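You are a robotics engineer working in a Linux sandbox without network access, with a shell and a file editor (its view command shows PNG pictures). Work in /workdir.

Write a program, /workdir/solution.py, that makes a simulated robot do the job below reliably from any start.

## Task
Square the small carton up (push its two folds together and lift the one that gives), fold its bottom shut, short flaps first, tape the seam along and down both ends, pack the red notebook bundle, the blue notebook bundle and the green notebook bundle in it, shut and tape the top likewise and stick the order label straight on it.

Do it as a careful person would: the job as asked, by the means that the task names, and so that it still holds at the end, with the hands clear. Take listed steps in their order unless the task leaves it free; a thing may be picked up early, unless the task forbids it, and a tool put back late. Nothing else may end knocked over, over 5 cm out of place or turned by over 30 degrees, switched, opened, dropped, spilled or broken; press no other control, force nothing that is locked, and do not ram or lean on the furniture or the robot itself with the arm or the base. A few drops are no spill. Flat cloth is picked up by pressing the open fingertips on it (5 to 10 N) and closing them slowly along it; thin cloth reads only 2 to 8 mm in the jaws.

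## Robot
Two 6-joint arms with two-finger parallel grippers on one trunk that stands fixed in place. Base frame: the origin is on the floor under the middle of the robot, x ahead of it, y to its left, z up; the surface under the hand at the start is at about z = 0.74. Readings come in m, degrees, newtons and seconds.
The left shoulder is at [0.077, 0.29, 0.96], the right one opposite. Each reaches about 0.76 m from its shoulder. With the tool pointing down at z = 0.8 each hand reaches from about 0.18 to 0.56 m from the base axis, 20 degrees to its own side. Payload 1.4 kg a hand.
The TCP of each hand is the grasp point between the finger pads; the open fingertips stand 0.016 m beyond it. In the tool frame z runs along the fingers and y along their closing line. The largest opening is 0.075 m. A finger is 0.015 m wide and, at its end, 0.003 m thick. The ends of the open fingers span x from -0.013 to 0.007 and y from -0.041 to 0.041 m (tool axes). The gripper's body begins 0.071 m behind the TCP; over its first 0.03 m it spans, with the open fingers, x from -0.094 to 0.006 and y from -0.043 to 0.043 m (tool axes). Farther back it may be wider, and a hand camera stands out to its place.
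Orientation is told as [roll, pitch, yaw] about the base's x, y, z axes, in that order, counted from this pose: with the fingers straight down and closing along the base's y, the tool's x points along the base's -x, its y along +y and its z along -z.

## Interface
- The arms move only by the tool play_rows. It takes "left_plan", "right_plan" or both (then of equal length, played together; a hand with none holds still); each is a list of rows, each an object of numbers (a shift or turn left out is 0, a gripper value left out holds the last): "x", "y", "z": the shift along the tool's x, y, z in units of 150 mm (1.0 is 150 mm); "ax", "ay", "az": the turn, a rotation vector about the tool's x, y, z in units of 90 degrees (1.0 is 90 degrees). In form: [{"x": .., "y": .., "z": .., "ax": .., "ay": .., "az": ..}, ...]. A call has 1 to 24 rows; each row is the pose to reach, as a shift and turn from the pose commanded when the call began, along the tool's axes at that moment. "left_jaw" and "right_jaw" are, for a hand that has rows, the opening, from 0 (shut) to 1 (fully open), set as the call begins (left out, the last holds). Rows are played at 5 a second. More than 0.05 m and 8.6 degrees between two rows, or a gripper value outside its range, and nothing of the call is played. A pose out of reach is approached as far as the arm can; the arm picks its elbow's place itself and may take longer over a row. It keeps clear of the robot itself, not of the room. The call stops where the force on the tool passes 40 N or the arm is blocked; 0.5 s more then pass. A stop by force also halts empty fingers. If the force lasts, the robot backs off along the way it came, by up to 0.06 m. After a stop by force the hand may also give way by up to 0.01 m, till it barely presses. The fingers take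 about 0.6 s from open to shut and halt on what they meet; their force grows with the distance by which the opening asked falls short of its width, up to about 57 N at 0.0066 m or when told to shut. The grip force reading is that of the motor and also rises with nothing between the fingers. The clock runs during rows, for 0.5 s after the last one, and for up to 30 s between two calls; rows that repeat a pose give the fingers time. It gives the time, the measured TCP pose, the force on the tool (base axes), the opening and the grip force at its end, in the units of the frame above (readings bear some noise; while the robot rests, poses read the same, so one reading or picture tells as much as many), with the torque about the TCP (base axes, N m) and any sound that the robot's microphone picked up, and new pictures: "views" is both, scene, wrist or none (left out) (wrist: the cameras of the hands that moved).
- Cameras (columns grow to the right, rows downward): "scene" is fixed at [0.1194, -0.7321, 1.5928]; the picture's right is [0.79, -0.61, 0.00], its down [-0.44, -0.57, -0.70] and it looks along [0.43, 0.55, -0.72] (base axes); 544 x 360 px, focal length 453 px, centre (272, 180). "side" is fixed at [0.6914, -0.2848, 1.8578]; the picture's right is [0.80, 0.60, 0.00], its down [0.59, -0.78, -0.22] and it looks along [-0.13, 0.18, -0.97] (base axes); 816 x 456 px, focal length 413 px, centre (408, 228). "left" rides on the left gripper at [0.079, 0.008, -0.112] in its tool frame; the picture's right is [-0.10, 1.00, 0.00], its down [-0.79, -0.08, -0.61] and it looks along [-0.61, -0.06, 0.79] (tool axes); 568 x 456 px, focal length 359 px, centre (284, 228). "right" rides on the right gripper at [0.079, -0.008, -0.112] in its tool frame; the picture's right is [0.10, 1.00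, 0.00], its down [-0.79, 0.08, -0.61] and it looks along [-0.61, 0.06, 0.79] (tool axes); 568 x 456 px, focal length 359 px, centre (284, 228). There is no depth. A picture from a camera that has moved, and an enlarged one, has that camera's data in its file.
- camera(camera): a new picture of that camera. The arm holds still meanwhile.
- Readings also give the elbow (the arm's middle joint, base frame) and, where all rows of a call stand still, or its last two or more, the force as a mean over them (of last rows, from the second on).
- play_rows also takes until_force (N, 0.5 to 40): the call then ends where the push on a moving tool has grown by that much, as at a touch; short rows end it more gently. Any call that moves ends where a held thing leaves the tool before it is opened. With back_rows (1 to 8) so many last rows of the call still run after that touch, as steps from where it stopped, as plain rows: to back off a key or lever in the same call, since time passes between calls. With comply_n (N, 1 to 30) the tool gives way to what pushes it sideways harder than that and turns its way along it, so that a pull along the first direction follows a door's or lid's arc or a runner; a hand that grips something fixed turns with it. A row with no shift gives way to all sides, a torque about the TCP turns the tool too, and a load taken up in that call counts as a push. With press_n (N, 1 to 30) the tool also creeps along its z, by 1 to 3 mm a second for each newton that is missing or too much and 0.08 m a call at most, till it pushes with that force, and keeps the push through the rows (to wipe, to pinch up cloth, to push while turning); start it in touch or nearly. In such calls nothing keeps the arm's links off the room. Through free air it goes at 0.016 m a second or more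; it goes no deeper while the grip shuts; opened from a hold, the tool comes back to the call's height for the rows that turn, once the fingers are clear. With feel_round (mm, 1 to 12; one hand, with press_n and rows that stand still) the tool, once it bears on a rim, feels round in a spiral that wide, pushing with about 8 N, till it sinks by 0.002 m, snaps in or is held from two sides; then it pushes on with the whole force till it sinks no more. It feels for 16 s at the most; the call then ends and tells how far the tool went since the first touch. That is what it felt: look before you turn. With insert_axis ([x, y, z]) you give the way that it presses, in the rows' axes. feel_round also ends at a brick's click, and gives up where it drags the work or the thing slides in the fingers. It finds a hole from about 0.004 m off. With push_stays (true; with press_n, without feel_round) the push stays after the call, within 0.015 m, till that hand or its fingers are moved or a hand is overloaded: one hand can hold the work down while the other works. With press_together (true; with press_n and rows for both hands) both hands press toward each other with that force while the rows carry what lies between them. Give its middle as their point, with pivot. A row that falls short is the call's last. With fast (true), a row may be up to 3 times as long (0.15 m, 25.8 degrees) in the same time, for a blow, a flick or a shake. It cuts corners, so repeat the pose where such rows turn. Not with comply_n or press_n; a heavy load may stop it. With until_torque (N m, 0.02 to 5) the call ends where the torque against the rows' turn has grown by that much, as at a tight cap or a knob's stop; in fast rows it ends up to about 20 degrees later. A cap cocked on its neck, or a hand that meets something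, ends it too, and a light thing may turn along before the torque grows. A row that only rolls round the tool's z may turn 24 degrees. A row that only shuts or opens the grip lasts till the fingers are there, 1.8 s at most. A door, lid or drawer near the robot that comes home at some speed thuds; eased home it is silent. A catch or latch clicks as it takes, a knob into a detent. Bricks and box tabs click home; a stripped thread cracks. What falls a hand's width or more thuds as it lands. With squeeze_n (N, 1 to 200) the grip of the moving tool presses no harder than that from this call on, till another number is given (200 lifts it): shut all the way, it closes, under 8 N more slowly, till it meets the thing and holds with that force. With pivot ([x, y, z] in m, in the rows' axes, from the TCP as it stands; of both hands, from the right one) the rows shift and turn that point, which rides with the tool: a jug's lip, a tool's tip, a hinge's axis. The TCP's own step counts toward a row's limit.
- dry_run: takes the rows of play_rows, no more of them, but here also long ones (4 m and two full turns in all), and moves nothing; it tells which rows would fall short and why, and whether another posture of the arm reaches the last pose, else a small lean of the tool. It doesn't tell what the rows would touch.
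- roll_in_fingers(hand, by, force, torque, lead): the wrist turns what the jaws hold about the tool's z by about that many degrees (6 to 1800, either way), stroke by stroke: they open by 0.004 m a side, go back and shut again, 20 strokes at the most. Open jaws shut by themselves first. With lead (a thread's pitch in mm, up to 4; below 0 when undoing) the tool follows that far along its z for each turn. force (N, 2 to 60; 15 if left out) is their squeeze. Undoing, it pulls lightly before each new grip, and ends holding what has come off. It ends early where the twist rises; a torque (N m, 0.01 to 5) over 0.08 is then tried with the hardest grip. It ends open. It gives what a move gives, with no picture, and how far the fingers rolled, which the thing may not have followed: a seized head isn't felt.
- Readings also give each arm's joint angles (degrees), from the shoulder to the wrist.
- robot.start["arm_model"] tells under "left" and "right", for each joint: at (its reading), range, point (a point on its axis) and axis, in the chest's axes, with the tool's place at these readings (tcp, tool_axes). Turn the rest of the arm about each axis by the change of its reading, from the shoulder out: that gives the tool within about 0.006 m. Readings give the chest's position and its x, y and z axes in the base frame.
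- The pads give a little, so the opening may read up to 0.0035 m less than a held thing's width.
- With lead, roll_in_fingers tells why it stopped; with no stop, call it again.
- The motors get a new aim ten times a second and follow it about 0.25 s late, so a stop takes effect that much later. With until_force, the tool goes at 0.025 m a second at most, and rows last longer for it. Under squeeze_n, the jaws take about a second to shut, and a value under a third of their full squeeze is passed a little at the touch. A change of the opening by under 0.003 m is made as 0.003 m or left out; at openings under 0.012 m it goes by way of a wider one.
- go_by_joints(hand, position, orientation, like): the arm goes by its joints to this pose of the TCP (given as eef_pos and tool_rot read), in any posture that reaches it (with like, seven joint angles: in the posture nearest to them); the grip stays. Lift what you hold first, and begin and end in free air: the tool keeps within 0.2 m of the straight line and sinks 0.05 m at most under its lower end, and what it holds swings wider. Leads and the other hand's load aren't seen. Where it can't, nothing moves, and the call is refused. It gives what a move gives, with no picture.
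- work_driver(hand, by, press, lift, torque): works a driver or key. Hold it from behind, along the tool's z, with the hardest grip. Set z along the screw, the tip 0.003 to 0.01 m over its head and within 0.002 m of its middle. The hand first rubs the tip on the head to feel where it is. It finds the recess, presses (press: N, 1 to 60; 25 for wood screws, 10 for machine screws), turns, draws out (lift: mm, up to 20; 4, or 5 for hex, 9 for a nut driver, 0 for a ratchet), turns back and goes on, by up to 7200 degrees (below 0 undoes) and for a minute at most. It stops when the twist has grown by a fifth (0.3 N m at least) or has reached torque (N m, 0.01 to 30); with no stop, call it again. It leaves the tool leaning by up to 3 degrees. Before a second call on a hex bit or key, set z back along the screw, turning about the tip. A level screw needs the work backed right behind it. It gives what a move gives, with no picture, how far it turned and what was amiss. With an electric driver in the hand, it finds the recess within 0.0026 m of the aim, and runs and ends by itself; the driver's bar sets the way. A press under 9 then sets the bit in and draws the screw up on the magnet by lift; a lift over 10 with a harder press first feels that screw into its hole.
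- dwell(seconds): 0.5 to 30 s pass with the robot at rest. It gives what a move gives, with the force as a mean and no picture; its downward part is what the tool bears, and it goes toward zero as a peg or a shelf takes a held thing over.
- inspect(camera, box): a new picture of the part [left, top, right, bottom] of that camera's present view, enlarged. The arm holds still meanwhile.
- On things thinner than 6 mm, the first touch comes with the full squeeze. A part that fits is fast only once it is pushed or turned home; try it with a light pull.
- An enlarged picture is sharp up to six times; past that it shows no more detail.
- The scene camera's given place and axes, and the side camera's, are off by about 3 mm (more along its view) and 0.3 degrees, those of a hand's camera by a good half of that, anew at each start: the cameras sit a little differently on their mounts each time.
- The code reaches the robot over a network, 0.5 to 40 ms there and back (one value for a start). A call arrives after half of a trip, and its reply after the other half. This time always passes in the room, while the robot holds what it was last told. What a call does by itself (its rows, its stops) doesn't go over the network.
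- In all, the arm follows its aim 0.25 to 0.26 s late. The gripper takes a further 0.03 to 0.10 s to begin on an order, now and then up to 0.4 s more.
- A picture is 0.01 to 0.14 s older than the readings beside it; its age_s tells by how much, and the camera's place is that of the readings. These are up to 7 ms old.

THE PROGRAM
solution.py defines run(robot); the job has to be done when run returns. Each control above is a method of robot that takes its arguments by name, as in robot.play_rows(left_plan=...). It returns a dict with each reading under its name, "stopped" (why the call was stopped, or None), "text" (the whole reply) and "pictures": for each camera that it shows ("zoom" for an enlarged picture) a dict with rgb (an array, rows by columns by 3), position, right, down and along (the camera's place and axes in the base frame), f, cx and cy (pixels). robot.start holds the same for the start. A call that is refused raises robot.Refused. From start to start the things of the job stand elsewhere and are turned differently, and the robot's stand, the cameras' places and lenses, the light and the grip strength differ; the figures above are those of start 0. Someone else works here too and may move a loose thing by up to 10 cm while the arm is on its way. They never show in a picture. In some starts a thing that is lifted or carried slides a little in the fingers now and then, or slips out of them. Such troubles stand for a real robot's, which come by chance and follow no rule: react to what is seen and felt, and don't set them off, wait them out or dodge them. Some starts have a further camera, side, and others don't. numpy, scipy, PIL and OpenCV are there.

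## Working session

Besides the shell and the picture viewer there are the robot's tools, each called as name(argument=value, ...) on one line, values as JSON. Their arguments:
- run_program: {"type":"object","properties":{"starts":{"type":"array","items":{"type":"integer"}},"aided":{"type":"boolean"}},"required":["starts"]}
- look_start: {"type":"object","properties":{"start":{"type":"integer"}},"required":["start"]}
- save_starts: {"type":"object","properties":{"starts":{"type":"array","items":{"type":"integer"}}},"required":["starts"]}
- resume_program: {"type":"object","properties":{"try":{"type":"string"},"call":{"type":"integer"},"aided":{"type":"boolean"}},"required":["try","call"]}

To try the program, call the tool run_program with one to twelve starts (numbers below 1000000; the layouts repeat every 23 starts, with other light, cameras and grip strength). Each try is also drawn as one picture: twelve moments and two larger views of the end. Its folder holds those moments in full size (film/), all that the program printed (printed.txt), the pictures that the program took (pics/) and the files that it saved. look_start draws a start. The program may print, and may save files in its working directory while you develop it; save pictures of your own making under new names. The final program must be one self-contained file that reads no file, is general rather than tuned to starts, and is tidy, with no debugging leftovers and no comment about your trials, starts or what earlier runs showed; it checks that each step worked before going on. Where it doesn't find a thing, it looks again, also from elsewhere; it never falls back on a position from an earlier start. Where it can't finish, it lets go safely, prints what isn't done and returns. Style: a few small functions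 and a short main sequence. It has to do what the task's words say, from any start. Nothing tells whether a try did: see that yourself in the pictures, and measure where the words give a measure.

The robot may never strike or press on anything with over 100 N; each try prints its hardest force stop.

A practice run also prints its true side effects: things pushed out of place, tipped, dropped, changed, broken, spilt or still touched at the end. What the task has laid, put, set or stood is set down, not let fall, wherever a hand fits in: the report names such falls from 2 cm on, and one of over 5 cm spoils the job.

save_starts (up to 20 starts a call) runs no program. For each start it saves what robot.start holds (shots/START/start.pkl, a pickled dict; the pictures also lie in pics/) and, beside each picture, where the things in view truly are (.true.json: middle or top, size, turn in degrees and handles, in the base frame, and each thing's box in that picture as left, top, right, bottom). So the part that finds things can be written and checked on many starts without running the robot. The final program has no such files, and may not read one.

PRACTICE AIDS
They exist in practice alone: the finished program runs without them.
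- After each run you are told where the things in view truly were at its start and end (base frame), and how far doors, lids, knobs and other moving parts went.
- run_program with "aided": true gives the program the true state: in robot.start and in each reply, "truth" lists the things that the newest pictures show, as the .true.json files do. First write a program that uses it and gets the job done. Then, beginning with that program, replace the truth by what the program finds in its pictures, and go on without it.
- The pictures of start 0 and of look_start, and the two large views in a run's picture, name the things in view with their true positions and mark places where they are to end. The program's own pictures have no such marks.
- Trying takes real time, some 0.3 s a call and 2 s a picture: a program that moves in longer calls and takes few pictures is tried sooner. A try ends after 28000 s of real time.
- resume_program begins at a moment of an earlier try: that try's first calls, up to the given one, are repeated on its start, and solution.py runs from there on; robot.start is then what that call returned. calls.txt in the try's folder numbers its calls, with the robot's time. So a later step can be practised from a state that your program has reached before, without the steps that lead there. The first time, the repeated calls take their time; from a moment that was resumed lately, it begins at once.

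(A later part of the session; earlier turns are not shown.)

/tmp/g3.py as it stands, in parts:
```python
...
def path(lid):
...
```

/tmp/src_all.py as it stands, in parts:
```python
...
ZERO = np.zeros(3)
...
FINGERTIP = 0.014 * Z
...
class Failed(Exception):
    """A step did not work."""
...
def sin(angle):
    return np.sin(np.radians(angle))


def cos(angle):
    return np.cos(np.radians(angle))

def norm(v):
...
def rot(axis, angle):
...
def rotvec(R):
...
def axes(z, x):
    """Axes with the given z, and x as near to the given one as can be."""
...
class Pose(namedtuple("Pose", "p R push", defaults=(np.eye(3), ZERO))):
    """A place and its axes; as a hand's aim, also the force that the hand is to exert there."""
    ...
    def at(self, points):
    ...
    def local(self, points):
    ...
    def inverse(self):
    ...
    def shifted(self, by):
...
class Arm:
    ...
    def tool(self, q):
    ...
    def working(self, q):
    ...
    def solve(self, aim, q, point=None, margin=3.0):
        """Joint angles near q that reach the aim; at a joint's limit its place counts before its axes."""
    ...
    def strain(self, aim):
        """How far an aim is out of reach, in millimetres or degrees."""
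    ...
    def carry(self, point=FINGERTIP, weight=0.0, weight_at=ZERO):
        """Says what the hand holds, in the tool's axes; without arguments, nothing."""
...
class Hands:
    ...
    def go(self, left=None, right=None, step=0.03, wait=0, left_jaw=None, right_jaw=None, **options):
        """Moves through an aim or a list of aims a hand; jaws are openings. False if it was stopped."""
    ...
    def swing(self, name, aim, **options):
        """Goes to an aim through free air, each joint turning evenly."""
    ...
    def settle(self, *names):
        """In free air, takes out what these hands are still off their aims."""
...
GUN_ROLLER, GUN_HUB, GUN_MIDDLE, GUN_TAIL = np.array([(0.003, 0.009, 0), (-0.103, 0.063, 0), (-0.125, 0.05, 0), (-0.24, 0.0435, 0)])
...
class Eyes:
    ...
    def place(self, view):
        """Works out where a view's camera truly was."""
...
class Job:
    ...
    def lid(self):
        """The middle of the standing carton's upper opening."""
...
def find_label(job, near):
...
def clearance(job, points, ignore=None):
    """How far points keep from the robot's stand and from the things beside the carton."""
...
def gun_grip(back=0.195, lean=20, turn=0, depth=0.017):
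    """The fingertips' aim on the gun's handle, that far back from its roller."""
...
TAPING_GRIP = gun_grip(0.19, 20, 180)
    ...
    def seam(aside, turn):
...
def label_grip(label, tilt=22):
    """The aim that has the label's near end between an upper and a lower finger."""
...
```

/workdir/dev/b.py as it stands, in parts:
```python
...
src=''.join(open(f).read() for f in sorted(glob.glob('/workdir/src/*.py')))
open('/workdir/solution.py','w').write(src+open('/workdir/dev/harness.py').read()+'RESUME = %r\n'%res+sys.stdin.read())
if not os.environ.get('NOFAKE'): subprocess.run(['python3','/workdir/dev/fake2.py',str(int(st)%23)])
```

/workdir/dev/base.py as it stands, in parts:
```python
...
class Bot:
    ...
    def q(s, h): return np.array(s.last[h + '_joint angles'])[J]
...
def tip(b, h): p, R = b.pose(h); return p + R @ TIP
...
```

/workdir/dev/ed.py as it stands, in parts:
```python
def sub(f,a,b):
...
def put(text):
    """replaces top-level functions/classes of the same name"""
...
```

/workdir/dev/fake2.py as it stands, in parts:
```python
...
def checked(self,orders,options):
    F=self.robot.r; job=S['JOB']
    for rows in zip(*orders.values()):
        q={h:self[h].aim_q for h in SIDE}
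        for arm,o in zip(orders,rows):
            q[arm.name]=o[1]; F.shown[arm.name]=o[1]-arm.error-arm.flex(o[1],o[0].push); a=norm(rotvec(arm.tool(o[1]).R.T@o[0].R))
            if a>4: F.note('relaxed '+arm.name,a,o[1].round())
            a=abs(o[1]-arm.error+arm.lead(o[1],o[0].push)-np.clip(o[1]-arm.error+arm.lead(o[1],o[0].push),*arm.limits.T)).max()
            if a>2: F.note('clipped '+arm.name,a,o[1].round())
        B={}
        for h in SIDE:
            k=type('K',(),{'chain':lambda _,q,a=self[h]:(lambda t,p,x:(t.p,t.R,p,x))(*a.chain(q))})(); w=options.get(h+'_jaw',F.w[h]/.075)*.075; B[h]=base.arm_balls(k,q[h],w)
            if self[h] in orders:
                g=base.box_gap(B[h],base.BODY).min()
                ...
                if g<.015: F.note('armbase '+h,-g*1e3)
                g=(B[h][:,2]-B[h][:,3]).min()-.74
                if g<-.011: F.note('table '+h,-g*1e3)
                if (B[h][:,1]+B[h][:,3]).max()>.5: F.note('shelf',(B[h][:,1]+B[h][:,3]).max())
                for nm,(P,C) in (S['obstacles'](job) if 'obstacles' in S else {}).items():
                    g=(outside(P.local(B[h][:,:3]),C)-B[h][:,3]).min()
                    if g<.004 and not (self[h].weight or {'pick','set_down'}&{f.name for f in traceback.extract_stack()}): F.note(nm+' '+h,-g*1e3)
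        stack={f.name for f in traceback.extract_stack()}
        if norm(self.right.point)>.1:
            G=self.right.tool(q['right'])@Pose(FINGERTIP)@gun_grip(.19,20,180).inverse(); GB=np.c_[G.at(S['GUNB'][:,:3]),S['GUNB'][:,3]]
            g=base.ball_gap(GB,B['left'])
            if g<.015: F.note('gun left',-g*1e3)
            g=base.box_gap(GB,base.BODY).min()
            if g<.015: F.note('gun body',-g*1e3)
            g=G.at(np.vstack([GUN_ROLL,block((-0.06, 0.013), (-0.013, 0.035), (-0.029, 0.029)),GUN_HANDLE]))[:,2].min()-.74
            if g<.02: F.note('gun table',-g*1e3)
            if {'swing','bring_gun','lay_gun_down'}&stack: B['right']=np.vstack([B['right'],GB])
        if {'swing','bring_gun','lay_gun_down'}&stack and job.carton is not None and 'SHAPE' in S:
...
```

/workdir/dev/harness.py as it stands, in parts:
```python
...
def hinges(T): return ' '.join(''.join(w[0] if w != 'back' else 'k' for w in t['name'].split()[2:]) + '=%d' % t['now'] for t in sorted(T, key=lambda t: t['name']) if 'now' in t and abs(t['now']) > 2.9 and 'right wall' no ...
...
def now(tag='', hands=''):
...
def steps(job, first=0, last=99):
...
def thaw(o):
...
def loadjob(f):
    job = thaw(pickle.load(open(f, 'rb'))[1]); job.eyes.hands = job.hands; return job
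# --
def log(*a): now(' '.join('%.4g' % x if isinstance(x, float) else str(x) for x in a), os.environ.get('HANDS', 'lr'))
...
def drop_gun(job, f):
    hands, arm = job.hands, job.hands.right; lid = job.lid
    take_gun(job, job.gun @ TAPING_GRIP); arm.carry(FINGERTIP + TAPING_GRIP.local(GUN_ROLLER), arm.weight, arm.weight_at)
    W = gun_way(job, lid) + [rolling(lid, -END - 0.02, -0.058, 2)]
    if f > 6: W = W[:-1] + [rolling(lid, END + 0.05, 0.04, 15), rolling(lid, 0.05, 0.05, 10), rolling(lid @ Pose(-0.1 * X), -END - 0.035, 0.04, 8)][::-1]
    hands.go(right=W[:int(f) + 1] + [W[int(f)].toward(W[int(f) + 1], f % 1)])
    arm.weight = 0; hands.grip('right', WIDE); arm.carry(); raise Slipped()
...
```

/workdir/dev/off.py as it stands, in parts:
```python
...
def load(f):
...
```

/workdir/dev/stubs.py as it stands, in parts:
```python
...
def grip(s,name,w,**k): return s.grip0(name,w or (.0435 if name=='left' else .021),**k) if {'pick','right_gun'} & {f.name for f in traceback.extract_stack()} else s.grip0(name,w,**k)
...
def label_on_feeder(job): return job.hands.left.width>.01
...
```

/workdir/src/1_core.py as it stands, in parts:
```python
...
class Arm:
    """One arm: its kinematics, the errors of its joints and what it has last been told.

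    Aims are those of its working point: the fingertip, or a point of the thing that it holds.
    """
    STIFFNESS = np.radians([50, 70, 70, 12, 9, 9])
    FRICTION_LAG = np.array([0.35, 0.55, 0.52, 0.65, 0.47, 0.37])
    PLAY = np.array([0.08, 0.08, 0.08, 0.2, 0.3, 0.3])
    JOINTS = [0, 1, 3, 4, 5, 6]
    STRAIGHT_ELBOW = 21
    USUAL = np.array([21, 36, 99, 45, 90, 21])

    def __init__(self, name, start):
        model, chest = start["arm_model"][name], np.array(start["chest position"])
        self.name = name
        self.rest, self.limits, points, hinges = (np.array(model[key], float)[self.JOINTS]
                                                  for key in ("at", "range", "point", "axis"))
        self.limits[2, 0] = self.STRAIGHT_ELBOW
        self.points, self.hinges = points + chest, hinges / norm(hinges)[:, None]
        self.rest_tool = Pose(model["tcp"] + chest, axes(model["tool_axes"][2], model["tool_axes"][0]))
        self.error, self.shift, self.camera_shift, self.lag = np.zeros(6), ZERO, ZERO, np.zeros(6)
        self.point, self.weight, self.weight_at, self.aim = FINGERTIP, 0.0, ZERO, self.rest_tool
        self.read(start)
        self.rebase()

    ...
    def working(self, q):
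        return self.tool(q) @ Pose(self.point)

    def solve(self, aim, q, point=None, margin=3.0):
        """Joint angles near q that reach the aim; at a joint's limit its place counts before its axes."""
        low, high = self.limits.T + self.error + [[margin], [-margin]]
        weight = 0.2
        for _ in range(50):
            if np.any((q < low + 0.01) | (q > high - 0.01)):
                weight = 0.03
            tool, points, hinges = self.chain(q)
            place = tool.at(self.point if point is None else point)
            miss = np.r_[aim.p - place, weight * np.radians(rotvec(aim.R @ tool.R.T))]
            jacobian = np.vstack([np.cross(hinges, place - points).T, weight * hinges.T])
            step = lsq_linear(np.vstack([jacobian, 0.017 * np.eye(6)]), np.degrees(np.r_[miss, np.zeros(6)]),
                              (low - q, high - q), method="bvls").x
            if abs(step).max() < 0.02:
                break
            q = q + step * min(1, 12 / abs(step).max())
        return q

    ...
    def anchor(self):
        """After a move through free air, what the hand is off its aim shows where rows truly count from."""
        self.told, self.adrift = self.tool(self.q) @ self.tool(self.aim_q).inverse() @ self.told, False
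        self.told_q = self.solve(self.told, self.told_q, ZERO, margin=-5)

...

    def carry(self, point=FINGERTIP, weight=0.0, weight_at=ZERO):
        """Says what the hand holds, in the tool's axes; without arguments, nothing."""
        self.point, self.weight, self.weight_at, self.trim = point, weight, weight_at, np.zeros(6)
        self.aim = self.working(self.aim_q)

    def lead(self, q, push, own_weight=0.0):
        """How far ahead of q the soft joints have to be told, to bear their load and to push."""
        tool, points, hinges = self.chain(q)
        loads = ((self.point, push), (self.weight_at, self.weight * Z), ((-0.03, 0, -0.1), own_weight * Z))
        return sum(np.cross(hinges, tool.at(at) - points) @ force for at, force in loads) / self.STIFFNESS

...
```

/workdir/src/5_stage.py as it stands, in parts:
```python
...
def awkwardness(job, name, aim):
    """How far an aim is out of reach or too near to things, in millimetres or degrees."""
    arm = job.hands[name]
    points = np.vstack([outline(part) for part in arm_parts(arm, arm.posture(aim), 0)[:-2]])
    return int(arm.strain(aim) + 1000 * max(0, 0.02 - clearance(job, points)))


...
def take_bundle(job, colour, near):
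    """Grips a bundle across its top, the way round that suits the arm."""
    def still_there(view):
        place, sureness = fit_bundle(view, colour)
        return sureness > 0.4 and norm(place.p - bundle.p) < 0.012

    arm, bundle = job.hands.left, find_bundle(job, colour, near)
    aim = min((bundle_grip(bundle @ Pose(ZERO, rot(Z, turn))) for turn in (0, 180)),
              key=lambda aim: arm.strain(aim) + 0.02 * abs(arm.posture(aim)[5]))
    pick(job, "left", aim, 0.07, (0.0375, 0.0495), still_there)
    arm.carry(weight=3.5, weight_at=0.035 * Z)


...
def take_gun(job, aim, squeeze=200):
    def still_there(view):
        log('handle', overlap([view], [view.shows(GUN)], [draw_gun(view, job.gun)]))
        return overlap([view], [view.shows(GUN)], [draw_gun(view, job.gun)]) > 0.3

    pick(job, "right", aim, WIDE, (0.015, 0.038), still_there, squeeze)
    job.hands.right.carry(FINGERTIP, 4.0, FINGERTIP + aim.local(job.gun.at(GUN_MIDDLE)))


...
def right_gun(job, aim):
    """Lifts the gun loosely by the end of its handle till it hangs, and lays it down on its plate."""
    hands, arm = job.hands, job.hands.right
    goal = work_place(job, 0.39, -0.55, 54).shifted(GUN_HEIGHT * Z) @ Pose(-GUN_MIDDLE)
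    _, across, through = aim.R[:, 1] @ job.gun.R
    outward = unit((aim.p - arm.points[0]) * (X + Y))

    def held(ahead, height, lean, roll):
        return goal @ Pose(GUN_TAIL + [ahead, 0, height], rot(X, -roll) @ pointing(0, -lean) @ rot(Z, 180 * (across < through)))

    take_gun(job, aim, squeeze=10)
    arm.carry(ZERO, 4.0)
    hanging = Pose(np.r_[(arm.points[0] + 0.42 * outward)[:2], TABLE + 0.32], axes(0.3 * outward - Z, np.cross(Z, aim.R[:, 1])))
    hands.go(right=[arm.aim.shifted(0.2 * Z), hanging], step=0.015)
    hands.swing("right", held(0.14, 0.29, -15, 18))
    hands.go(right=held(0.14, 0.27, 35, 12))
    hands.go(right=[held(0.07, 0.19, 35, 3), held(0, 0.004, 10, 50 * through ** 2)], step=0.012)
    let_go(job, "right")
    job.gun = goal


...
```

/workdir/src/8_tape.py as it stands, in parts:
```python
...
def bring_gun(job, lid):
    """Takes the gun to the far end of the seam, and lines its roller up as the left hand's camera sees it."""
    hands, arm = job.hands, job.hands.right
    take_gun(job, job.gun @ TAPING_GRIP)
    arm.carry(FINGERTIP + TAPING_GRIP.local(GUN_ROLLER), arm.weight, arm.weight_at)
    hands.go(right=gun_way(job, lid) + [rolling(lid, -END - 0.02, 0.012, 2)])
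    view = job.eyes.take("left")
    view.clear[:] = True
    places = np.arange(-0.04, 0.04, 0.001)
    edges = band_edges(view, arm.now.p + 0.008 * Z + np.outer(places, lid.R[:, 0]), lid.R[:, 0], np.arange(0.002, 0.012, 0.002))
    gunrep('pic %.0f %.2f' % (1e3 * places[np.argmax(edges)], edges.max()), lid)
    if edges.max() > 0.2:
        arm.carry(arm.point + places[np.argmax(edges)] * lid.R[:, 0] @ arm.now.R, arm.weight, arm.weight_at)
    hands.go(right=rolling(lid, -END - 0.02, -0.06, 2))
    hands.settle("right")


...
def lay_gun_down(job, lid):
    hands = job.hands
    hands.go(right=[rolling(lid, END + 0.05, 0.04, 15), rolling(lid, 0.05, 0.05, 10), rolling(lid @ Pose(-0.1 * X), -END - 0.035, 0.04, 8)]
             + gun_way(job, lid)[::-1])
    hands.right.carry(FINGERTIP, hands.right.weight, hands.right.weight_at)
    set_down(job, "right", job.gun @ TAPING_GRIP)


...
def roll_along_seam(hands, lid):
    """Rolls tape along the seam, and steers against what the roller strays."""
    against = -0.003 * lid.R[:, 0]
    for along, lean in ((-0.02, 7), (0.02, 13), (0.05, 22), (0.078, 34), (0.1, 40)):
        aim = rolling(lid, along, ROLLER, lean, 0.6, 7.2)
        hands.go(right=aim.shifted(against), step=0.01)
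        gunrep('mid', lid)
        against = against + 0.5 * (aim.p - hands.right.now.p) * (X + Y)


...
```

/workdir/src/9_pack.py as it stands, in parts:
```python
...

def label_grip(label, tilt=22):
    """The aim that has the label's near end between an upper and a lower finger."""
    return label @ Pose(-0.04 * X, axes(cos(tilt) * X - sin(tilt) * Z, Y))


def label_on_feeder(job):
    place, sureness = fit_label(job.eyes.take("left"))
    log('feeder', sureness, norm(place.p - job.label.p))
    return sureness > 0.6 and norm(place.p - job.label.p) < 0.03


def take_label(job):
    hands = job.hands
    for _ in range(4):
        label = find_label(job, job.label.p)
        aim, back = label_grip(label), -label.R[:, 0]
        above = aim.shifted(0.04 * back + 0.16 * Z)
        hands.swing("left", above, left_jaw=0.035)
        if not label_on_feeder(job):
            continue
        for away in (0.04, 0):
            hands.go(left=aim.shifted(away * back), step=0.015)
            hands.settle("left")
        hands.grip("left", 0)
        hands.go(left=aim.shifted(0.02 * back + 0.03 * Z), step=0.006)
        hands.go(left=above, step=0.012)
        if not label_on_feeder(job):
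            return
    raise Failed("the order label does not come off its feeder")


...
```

```bash
cd /workdir && python3 - <<'E'
import sys; sys.path.insert(0,'dev')
from ed import *
sub(5,"return int(arm.strain(aim) + 1000 * max(0, 0.02 - clearance(job, points)))","return int(arm.strain(aim) + 500 * max(0, 0.04 - clearance(job, points)))")
# D: working point as a pose
sub(1,'''    Aims are those of its working point: the fingertip, or a point of the thing that it holds.''','''    Aims are those of its tip: the fingertip, or a point of the thing that it holds.''')
sub(1,"self.point, self.weight, self.weight_at, self.aim = FINGERTIP, 0.0, ZERO, self.rest_tool","self.tip, self.weight, self.weight_at, self.aim = Pose(FINGERTIP), 0.0, ZERO, self.rest_tool")
sub(1,"return self.tool(q) @ Pose(self.point)","return self.tool(q) @ self.tip")
sub(1,"def solve(self, aim, q, point=None, margin=3.0):","def solve(self, aim, q, tip=None, margin=3.0):")
sub(1,'''            place = tool.at(self.point if point is None else point)
            miss = np.r_[aim.p - place, weight * np.radians(rotvec(aim.R @ tool.R.T))]
            jacobian = np.vstack([np.cross(hinges, place - points).T, weight * hinges.T])''','''            place = tool @ (tip or self.tip)
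            miss = np.r_[aim.p - place.p, weight * np.radians(rotvec(aim.R @ place.R.T))]
            jacobian = np.vstack([np.cross(hinges, place.p - points).T, weight * hinges.T])''')
sub(1,"self.solve(self.told, self.told_q, ZERO, margin=-5)","self.solve(self.told, self.told_q, Pose(ZERO), margin=-5)")
sub(1,"def carry(self, point=FINGERTIP, weight=0.0, weight_at=ZERO):","def carry(self, weight=0.0, weight_at=ZERO, tip=Pose(FINGERTIP)):")
sub(1,"self.point, self.weight, self.weight_at, self.trim = point, weight, weight_at, np.zeros(6)","self.weight, self.weight_at, self.tip, self.trim = weight, weight_at, tip, np.zeros(6)")
sub(1,"loads = ((self.point, push),","loads = ((self.tip.p, push),")
sub(5,"arm.carry(weight=3.5, weight_at=0.035 * Z)","arm.carry(3.5, 0.035 * Z)")
sub(5,"job.hands.right.carry(FINGERTIP, 4.0, FINGERTIP","job.hands.right.carry(4.0, FINGERTIP")
sub(5,"arm.carry(ZERO, 4.0)","arm.carry(4.0, tip=Pose(ZERO))")
sub(8,"arm.carry(FINGERTIP + TAPING_GRIP.local(GUN_ROLLER), arm.weight, arm.weight_at)","arm.carry(arm.weight, arm.weight_at, Pose(FINGERTIP + TAPING_GRIP.local(GUN_ROLLER)))")
sub(8,'''        arm.carry(arm.point + places[np.argmax(edges)] * lid.R[:, 0] @ arm.now.R, arm.weight, arm.weight_at)''',
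'''        droop = places[np.argmax(edges)] / (lid.R[:, 0] @ arm.now.R @ np.cross(Y, arm.tip.p))
        arm.carry(arm.weight, arm.weight_at, Pose(ZERO, rot(Y, np.degrees(droop))) @ arm.tip)''')
sub(8,'''"""Takes the gun to the far end of the seam, and lines its roller up as the left hand's camera sees it."""''','''"""Takes the gun to the far end of the seam. The left hand's camera shows how far it has turned in the fingers."""''')
sub(8,"hands.right.carry(FINGERTIP, hands.right.weight, hands.right.weight_at)","hands.right.carry(hands.right.weight, hands.right.weight_at)")
sub(8,"(0.078, 34), (0.1, 40)):","(0.076, 33), (0.097, 40)):")
sub('dev/harness.py',"arm.carry(FINGERTIP + TAPING_GRIP.local(GUN_ROLLER), arm.weight, arm.weight_at)","arm.carry(arm.weight, arm.weight_at, Pose(FINGERTIP + TAPING_GRIP.local(GUN_ROLLER)))")
sub('dev/harness.py',"job = thaw(pickle.load(open(f, 'rb'))[1]); job.eyes.hands = job.hands; return job","Arm.tip = Pose(FINGERTIP); job = thaw(pickle.load(open(f, 'rb'))[1]); job.eyes.hands = job.hands; return job")
sub('dev/fake2.py',"if norm(self.right.point)>.1:","if norm(self.right.tip.p)>.1:")
sub('dev/fake2.py',"G=self.right.tool(q['right'])@Pose(FINGERTIP)@gun_grip(.19,20,180).inverse();","G=self.right.working(q['right'])@Pose(GUN_ROLLER,TAPING_GRIP.R).inverse();")
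put('''def label_grip(label, tilt=22):
    """The aim that has the label's near end between an upper and a lower finger."""
    return label @ Pose(-0.042 * X, axes(cos(tilt) * X - sin(tilt) * Z, Y))


def take_label(job):
    hands = job.hands
    for deeper in (0, 0.004, 0.008, 0.012):
        label = find_label(job, job.label.p)
        above = label_grip(label @ Pose(0.16 * Z - 0.04 * X))
        hands.swing("left", above, left_jaw=0.035)
        if label_on_feeder(job):
            pinch_label(hands, label @ Pose(deeper * X))
            hands.go(left=hands.left.aim.shifted(label.R @ [-0.02, 0, 0.03]), step=0.006)
            hands.go(left=above, step=0.012)
            if not label_on_feeder(job):
                return
    raise Failed("the order label does not come off its feeder")''')
sub(9,'''def take_label(job):''','''def pinch_label(hands, label):
    """Grips the end of the label that stands out; backs off while the feeder's lip is between the fingers too."""
    hands.go(left=label_grip(label @ Pose(-0.04 * X)), step=0.015)
    hands.settle("left")
    for back in np.arange(0, 0.03, 0.006):
        hands.go(left=label_grip(label @ Pose(-back * X)), step=0.015)
        hands.settle("left")
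        if hands.grip("left", 0) < 0.002:
            return
        log('lip', hands.left.width)
        hands.grip("left", 0.02)


def take_label(job):''')
E
grep -n "\.point\b" src/*.py dev/stubs.py dev/harness.py dev/fake2.py; cat dev/stubs.py | cut -c1-220
cat > /tmp/body.py <<'E'
def body(job):
    f=pinch_label
    globals()['pinch_label']=lambda h,l:f(h,l@Pose(0.003*X))
    steps(job,10,10)
E
python3 dev/b.py 087_start132 10 < /tmp/body.py
```

```text
def calibrate(eyes, views, flat): return flat, 0
def circle_views(job, name, target): return []
GUNS={14:(.863,-.605,16),18:(.663,-.456,10),21:(.584,-.587,-7),22:(.713,-.666,21),2:(.615,-.603,10),5:(.628,-.72,-6),9:(.627,-.696,-6)}
def fit_flat(views):
    if JOB.flat: return np.r_[JOB.flat.p[:2],JOB.flat.yaw],1
    T=TAP.start['truth']; t=next(t for t in T if t['name']=='small carton left wall'); b=next(t for t in T if t['name']=='small carton back wall'); u=unit(np.subtract(t['centre'],b['centre']))
    return np.r_[(t['centre']-.11*u)[:2],heading(u)-90],1
def sight_gun(job,target,turn):
    t=tr('red tape gun'); look_down(job,'right',target,turn)
    if JOB.gun is not None: return (JOB.gun if abs(JOB.gun.p[2]-.769)<.002 else tgun(0)),1
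    return on_table(*GUNS.get(TAP.r.n) or (np.r_[(t['handles'][0]-rot(Z,t['yaw'])@[-.23,.0435,0])[:2],t['yaw']] if t else GUNS[2]),GUN_HEIGHT),1
def fit_label(view): t=tr('order label'); return Sighting(on_table(*t['centre'][:2],t['yaw']+90,LABEL_HEIGHT),1)
def fit_bundle(view,c):
    if c in JOB.bundles: return Sighting(JOB.bundles[c],1)
    B=[t for t in TAP.start['truth'] if t['name']=='notebook bundle']+[dict(centre=[.35,.33],yaw=90),dict(centre=[.5,.33],yaw=90)]; t=B[list(BUNDLE_COLOURS).index(c)]; return Sighting(on_table(*t['centre'][:2],t['yaw']+9
def table_edge(views,n,*a): return {14:(.385,.39),22:(.288,.286),9:(.234,.29)}.get(TAP.r.n,(.235,.34))[int(n[1])]
def find_carton(job,guess,*stances):
    job.stance=upper,lower,lying=(stances or [job.stance])[0]
    globals()['SHAPE']=block((-.136,.136),(-.114,.114),(0,.168)) if lying else block((-.084,.084),(-.114,.114),(0,.112+.08*cos(lower)+.08*cos(min(upper))))
    job.carton=on_table(*guess.p[:2],guess.yaw)
    carton_views(job,guess.p+.09*Z); job.skew=0; return 1
GUN_NOSE = block((-0.06, 0.013), (-0.013, 0.035), (-0.029, 0.029))
def tape_seen(job): return [view_from_side(job, name, job.lid.at(side * HALF_LENGTH * Y - 0.04 * Z), 0.27) for name, side in SIDE.items()]
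Eyes.take=lambda s,n:None
Eyes.enlarged=lambda s,*a:[]
Hands.grip0=Hands.grip
def grip(s,name,w,**k): return s.grip0(name,w or (.0435 if name=='left' else .021),**k) if {'pick','right_gun'} & {f.name for f in traceback.extract_stack()} else s.grip0(name,w,**k)
Hands.grip=grip
GUNB = np.array([(0, 0, n, .014) for n in (-.016, .016)] + [(-.03, .018, 0, .028), (-.103, .063, 0, .056)] + [(a, .0435, 0, .018) for a in (-.17, -.2, -.23, -.255, -.278)])
pick0=pick
def pick(job,name,aim,width,opening,still,*a): return pick0(job,name,aim,width,opening,lambda v:True,*a)
class NoView:
    clear=np.ones(2)
    def shows(s,c): pass
Eyes.take=lambda s,n:NoView()
def blobs(*a): return JOB.carton.at([(0,y,0) for y in (-.052,0,.056)])[:,:2]
def gunlog(tag): pass
RNG=np.random.default_rng(0)
def tgun(t): return on_table(RNG.uniform(.4,.58),RNG.uniform(-.6,-.42),RNG.uniform(0,360),.029)@Pose(ZERO,rot(X,180*RNG.integers(2)))@Pose(-GUN_MIDDLE)
def label_on_feeder(job): return job.hands.left.width>.01
def label_seen(*a): return True
def fit_seam(view,lid): return Sighting(lid,1.)
def band_edges(view,m,*a): return np.zeros(len(m))
fake 17 t=77
    feeder left label_carton>take_label><lambda>>pinch_label 10.8 [1700] 
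    feeder left label_carton>take_label -0.184 [1716] 
resume 087_start132 844
```

resume_program(try="087_start132", call=844, aided=true)

```text
start 132: the program ran to its end; ended at 1378 s after 43 calls; force stops 0; side effects: none; picture: runs/089_start132/film.png
truly, at the start (base frame, m): small carton middle [0.524, -0.185, 0.742], turned -90.0 degrees; notebook bundle middle [0.514, -0.004, 0.786], turned 71.0 degrees; small carton inside top [0.475, -0.185, 0.823], turned -90.0 degrees; notebook bundle middle [0.384, 0.102, 0.786], turned -72.0 degrees; notebook bundle middle [0.603, 0.188, 0.786], turned -73.0 degrees; order label middle [0.666, 0.021, 0.815], turned -73.0 degrees; small carton left bottom flap middle [0.432, -0.154, 0.748], turned to 0.0 degrees (shut 90.0, open 0.0); small carton front bottom flap middle [0.428, -0.185, 0.742], turned to 0.0 degrees (shut 90.0, open 0.0); small carton left wall middle [0.524, -0.155, 0.748], turned to 2.0 degrees (shut 90.0, open 0.0); small carton back bottom flap middle [0.428, -0.344, 0.751], turned to 0.0 degrees (shut 90.0, open 0.0); small carton right bottom flap middle [0.431, -0.375, 0.745], turned to -0.0 degrees (shut 90.0, open 0.0); small carton back wall middle [0.524, -0.345, 0.751], turned to 178.0 degrees (shut 90.0, open 0.0); small carton left top flap middle [0.617, -0.155, 0.748], turned to 0.0 degrees (shut 90.0, open 0.0); small carton right wall middle [0.524, -0.375, 0.745], turned to 2.0 degrees (shut 90.0, open 0.0); small carton front top flap middle [0.62, -0.185, 0.742], turned to 0.0 degrees (shut 90.0, open 0.0); small carton back top flap middle [0.62, -0.345, 0.751], turned to 0.0 degrees (shut 90.0, open 0.0)
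truly, at the end (base frame, m): small carton middle [0.5, -0.267, 0.797], turned -80.0 degrees; notebook bundle middle [0.431, -0.339, 0.793], turned 100.0 degrees; small carton inside top [0.419, -0.282, 0.748], turned -80.0 degrees; notebook bundle middle [0.41, -0.283, 0.79], turned -76.0 degrees; notebook bundle middle [0.4, -0.228, 0.793], turned -79.0 degrees; order label middle [0.455, -0.269, 0.855], turned -171.0 degrees; small carton left top flap middle [0.408, -0.214, 0.849], turned to 89.9 degrees (shut 90.0, open 0.0); small carton right top flap middle [0.431, -0.354, 0.849], turned to 89.9 degrees (shut 90.0, open 0.0); small carton left wall middle [0.399, -0.174, 0.797], turned to 88.5 degrees (shut 90.0, open 0.0); small carton back top flap middle [0.379, -0.294, 0.853], turned to 90.1 degrees (shut 90.0, open 0.0); small carton front top flap middle [0.46, -0.275, 0.853], turned to 90.2 degrees (shut 90.0, open 0.0); small carton right wall middle [0.44, -0.394, 0.797], turned to 88.5 degrees (shut 90.0, open 0.0); small carton back wall middle [0.339, -0.301, 0.797], turned to 91.5 degrees (shut 90.0, open 0.0); red tape gun middle [0.36, -0.651, 0.769], turned 17.0 degrees; small carton left bottom flap middle [0.408, -0.214, 0.745], turned to 89.7 degrees (shut 90.0, open 0.0); small carton back bottom flap middle [0.379, -0.294, 0.742], turned to 90.0 degrees (shut 90.0, open 0.0)
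truly, parts that move: small carton left bottom flap turns from 90 (shut) to 0 (open) degrees: 0 at the start, -0.5 to 114.8 on the way, 89.7 at the end; small carton front bottom flap turns from 90 (shut) to 0 (open) degrees: 0 at the start, -0.1 to 90.3 on the way, 90 at the end; small carton left wall turns from 90 (shut) to 0 (open) degrees: 2 at the start, 2 to 135 on the way, 88.5 at the end; small carton back bottom flap turns from 90 (shut) to 0 (open) degrees: 0 at the start, 0 to 90.3 on the way, 90 at the end; small carton right bottom flap turns from 90 (shut) to 0 (open) degrees: -0 at the start, -0.4 to 114.8 on the way, 89.7 at the end; small carton back wall turns from 90 (shut) to 0 (open) degrees: 178 at the start, 45 to 178 on the way, 91.5 at the end; small carton left top flap turns from 90 (shut) to 0 (open) degrees: 0 at the start, -0.4 to 95.9 on the way, 89.9 at the end; small carton right wall turns from 90 (shut) to 0 (open) degrees: 2 at the start, 2 to 135 on the way, 88.5 at the end
```

```bash
cd /workdir && cut -c1-200 runs/089_start132/log.txt; python3 dev/h.py runs/089_start132 0 1345 l 2>&1 | cut -c1-200 | head -24
for P in 0.034 -0.02 0; do cat > /tmp/body.py <<E
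def body(job):
    globals()['band_edges']=lambda v,m,*a: 1.0*(abs(np.arange(-0.04,0.04,0.001)-($P))<0.0006)
    steps(job,9,9)
E
echo P=$P; python3 dev/b.py 087_start132 9 < /tmp/body.py | cut -c1-200; done
```

```text
== 10 label_carton 1286
  seek 1291s order label (0.671 0.034 17.7)
feeder 0.88783276 0.005446 ktf=90 ftf=90 ltf=89 lw=88 rbf=89 rtf=89 [ 0.419 -0.284  0.797] (10.0, 90) l [0.587 0.006 0.976] e[-6. -4.  1.] F[-0.  1.  0.] r [ 0.333 -0.449  1.027] e[ 3.  1. -3.] F[ 2. 
lip 0.006 ktf=90 ftf=90 lbf=89 ltf=89 lw=88 rbf=89 rtf=89 [ 0.419 -0.284  0.797] (10.0, 90) l [0.636 0.023 0.822] e[2. 0. 7.] F[-3.  2.  2.] r [ 0.333 -0.449  1.027] e[ 3.  1. -3.] F[ 3. -3.  2.]
feeder 0.4028392 0.0882 ktf=90 ftf=90 ltf=89 lw=88 rbf=89 rtf=89 [ 0.419 -0.284  0.797] (10.0, 90) l [0.591 0.009 0.965] e[ -2.  -1. -10.] F[ 1.  1. -2.] r [ 0.333 -0.449  1.027] e[ 3.  1. -3.] F[ 3. 
rubbed {'name': 'order label', 'centre': [0.455, -0.269, 0.855], 'size': [0.076, 0.114, 0.0], 'yaw': -171.0, 'tilt': 0, 'foot_top_z': [0.854, 0.855]} kbf=90 ktf=90 fbf=90 ftf=90 ltf=89 lw=88 rbf=89 rt
  fit_carton 1377s [ 0.417 -0.285  9.125  3.25 ] 0.90
  find_carton 1377s (0.417 -0.285 9.1) skew 3.2 True true [ 0.419 -0.284  0.797] [10.0] ktf=90 ftf=90 lbf=89 ltf=89 lw=88 rbf=89 rtf=89
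labelled [(1, 0.51), (0, 0.67), (1, 0.44), (1, 0.76)] ktf=90 ftf=90 lbf=89 ltf=89 lw=88 rbf=89 rtf=89 [ 0.419 -0.284  0.797] (10.0, 90) l [ 0.319 -0.093  1.082] e[-4. -3.  3.] F[-2.  4. -2.] r [ 0.31 
Traceback (most recent call last):
  File "/workdir/dev/h.py", line 4, in <module>
    H=pickle.load(open('/workdir/runs/%s/hist.pkl'%sys.argv[1],'rb'))
                  ~~~~^^^^^^^^^^^^^^^^^^^^^^^^^^^^^^^^^^^^^^^^^^^^^^
FileNotFoundError: [Errno 2] No such file or directory: '/workdir/runs/runs/089_start132/hist.pkl'
P=0.034
fake 17 t=153
    relaxed right tape_top>tape>move_carton>turn_carton 5.7 [1271] [ -7.  65.  24.  86.  31. -68.]
    gun table tape_top>tape>bring_gun -17.5 [1460] 
    carton right tape_top>tape>bring_gun -8.77 [1469] 
    relaxed right tape_top>tape>bring_gun 10.1 [1469] [ -4.  31.  79.  25.  45. -38.]
    relaxed right tape_top>tape>tape_first_end>roll_on_end 10.1 [1531] [ -4.  29.  82.  24.  45. -37.]
    relaxed right tape_top>tape>tape_first_end 10.2 [1559] [  2.  15.  87.  28.  52. -35.]
    relaxed right tape_top>tape>tape_first_end>haul 10.1 [1543] [ -0.  21.  77.  34.  49. -36.]
    relaxed right tape_top>tape>tape_seam_and_second_end>roll_along_seam 10.2 [1570] [  6.   7.  96.  25.  54. -30.]
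    relaxed right tape_top>tape>tape_seam_and_second_end 10.1 [1582] [ 78.  -7. 132.  -5. 135. -29.]
    relaxed right tape_top>tape>tape_seam_and_second_end>roll_on_end 10.1 [1531] [ 77.   0. 143. -24. 134. -29.]
    relaxed right tape_top>tape>lay_gun_down 10.2 [1493] [-51.  74.  36.  87.  68.  50.]
    carton right tape_top>tape>lay_gun_down 19.3 [1493] 
resume 087_start132 588
P=-0.02
fake 17 t=153
    relaxed right tape_top>tape>move_carton>turn_carton 5.7 [1271] [ -7.  65.  24.  86.  31. -68.]
    gun table tape_top>tape>bring_gun -17.5 [1460] 
    carton right tape_top>tape>bring_gun -8.83 [1469] 
    relaxed right tape_top>tape>bring_gun 5.97 [1469] [ -7.  28.  98. -10.  34. -24.]
    relaxed right tape_top>tape>tape_first_end>roll_on_end 5.97 [1531] [ -6.  21.  97.  -3.  35. -23.]
    relaxed right tape_top>tape>tape_first_end 5.97 [1552] [ -6.  21.  96.  -2.  35. -23.]
    relaxed right tape_top>tape>tape_first_end>haul 5.97 [1543] [ -5.  17.  95.   2.  37. -24.]
    relaxed right tape_top>tape>tape_seam_and_second_end>roll_along_seam 5.97 [1570] [ 31. -21. 138. -14.  75. -26.]
    relaxed right tape_top>tape>tape_seam_and_second_end 5.97 [1586] [ 68.  -6. 156. -48. 114. -32.]
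    relaxed right tape_top>tape>tape_seam_and_second_end>roll_on_end 5.97 [1537] [ 74.   2. 157. -58. 121. -41.]
    relaxed right tape_top>tape>lay_gun_down 5.98 [1493] [ 60. -13. 145. -29. 102. -13.]
    carton right tape_top>tape>lay_gun_down 19.3 [1493] 
resume 087_start132 588
P=0
fake 17 t=153
    relaxed right tape_top>tape>move_carton>turn_carton 5.7 [1271] [ -7.  65.  24.  86.  31. -68.]
    gun table tape_top>tape>bring_gun -17.5 [1460] 
    carton right tape_top>tape>bring_gun -8.89 [1460] 
    carton right tape_top>tape>lay_gun_down 19.3 [1493] 
resume 087_start132 588
```

```bash
cd /workdir && python3 - <<'E'
import sys; sys.path.insert(0,'dev')
from ed import *
sub('dev/fake2.py',"a=norm(rotvec(arm.tool(o[1]).R.T@o[0].R))","a=norm(rotvec(arm.working(o[1]).R.T@o[0].R))")
E
python3 dev/b.py < dev/body.py | cut -c1-160; cat dev/sum.sh
```

```text
fake 2 t=840
    relaxed right square_up>open_flat>bend_past_square 6.22 [1197] [-37.  33.  70.  85.  47. -17.]
    relaxed right stand_upside_down>tip_over>roll_carton 8.26 [1225] [-16.  25.  75.  85.  57. -14.]
    relaxed right stand_upside_down>tip_over>expect_carton>carton_views>view_from_side>look 4.12 [516] [-16.  23.  76.  85.  58. -16.]
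    relaxed right shut_flaps>fold_long_flaps 4.64 [1406] [ -10.   18.  120.   22.    8. -115.]
    relaxed right tape_bottom>tape>move_carton>turn_carton 13.3 [1271] [ -6.  57.  24.  78.  30. -55.]
    relaxed right tape_bottom>tape>move_carton>turn_carton>expect_carton>carton_views>view_from_side>look 8.72 [516] [ -7.  56.  24.  80.  31. -55.]
    gun table tape_bottom>tape>bring_gun -17.5 [1460] 
    carton right tape_bottom>tape>bring_gun -8.9 [1460] 
    carton right tape_bottom>tape>lay_gun_down 19.3 [1493] 
    relaxed right stand_upright>tip_over>roll_carton 4.2 [1216] [-21.  57.  48.  85.  57. -23.]
    relaxed left pack_bundles>pack 8.87 [1658] [  3.  31.  51.  85.  82. -59.]
    relaxed right tape_top>tape>move_carton>turn_carton 7.48 [1271] [ -6.  65.  24.  81.  31. -64.]
    gun table tape_top>tape>bring_gun -17.5 [1460] 
    carton right tape_top>tape>bring_gun -8.89 [1460] 
    carton right tape_top>tape>lay_gun_down 19.3 [1493] 
    feeder left label_carton>take_label>pinch_label 7.76 [1700] 
    feeder left label_carton>take_label -0.184 [1716] 
#!/bin/bash
# sum.sh runnumber [extra regex]: notes of each start
for d in /workdir/runs/$1_*; do echo "## ${d##*start} $(grep '^==' $d/log.txt | tail -1 | cut -c4-)"; grep -E "^tape|NOTE|slipped|missed|FAILED${2:+|$2}" $d/log.txt | grep -v 'heard snap' | sed -E 's/(rip,? ?)+//g; s/ (kbf|lw|lbf)=.*//; s/ None.*//; s/  +/ /g' | cut -c1-${W:-170} | awk '{k=$3 $4 $5 $6} k!=p{print} {p=k}'; done
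```

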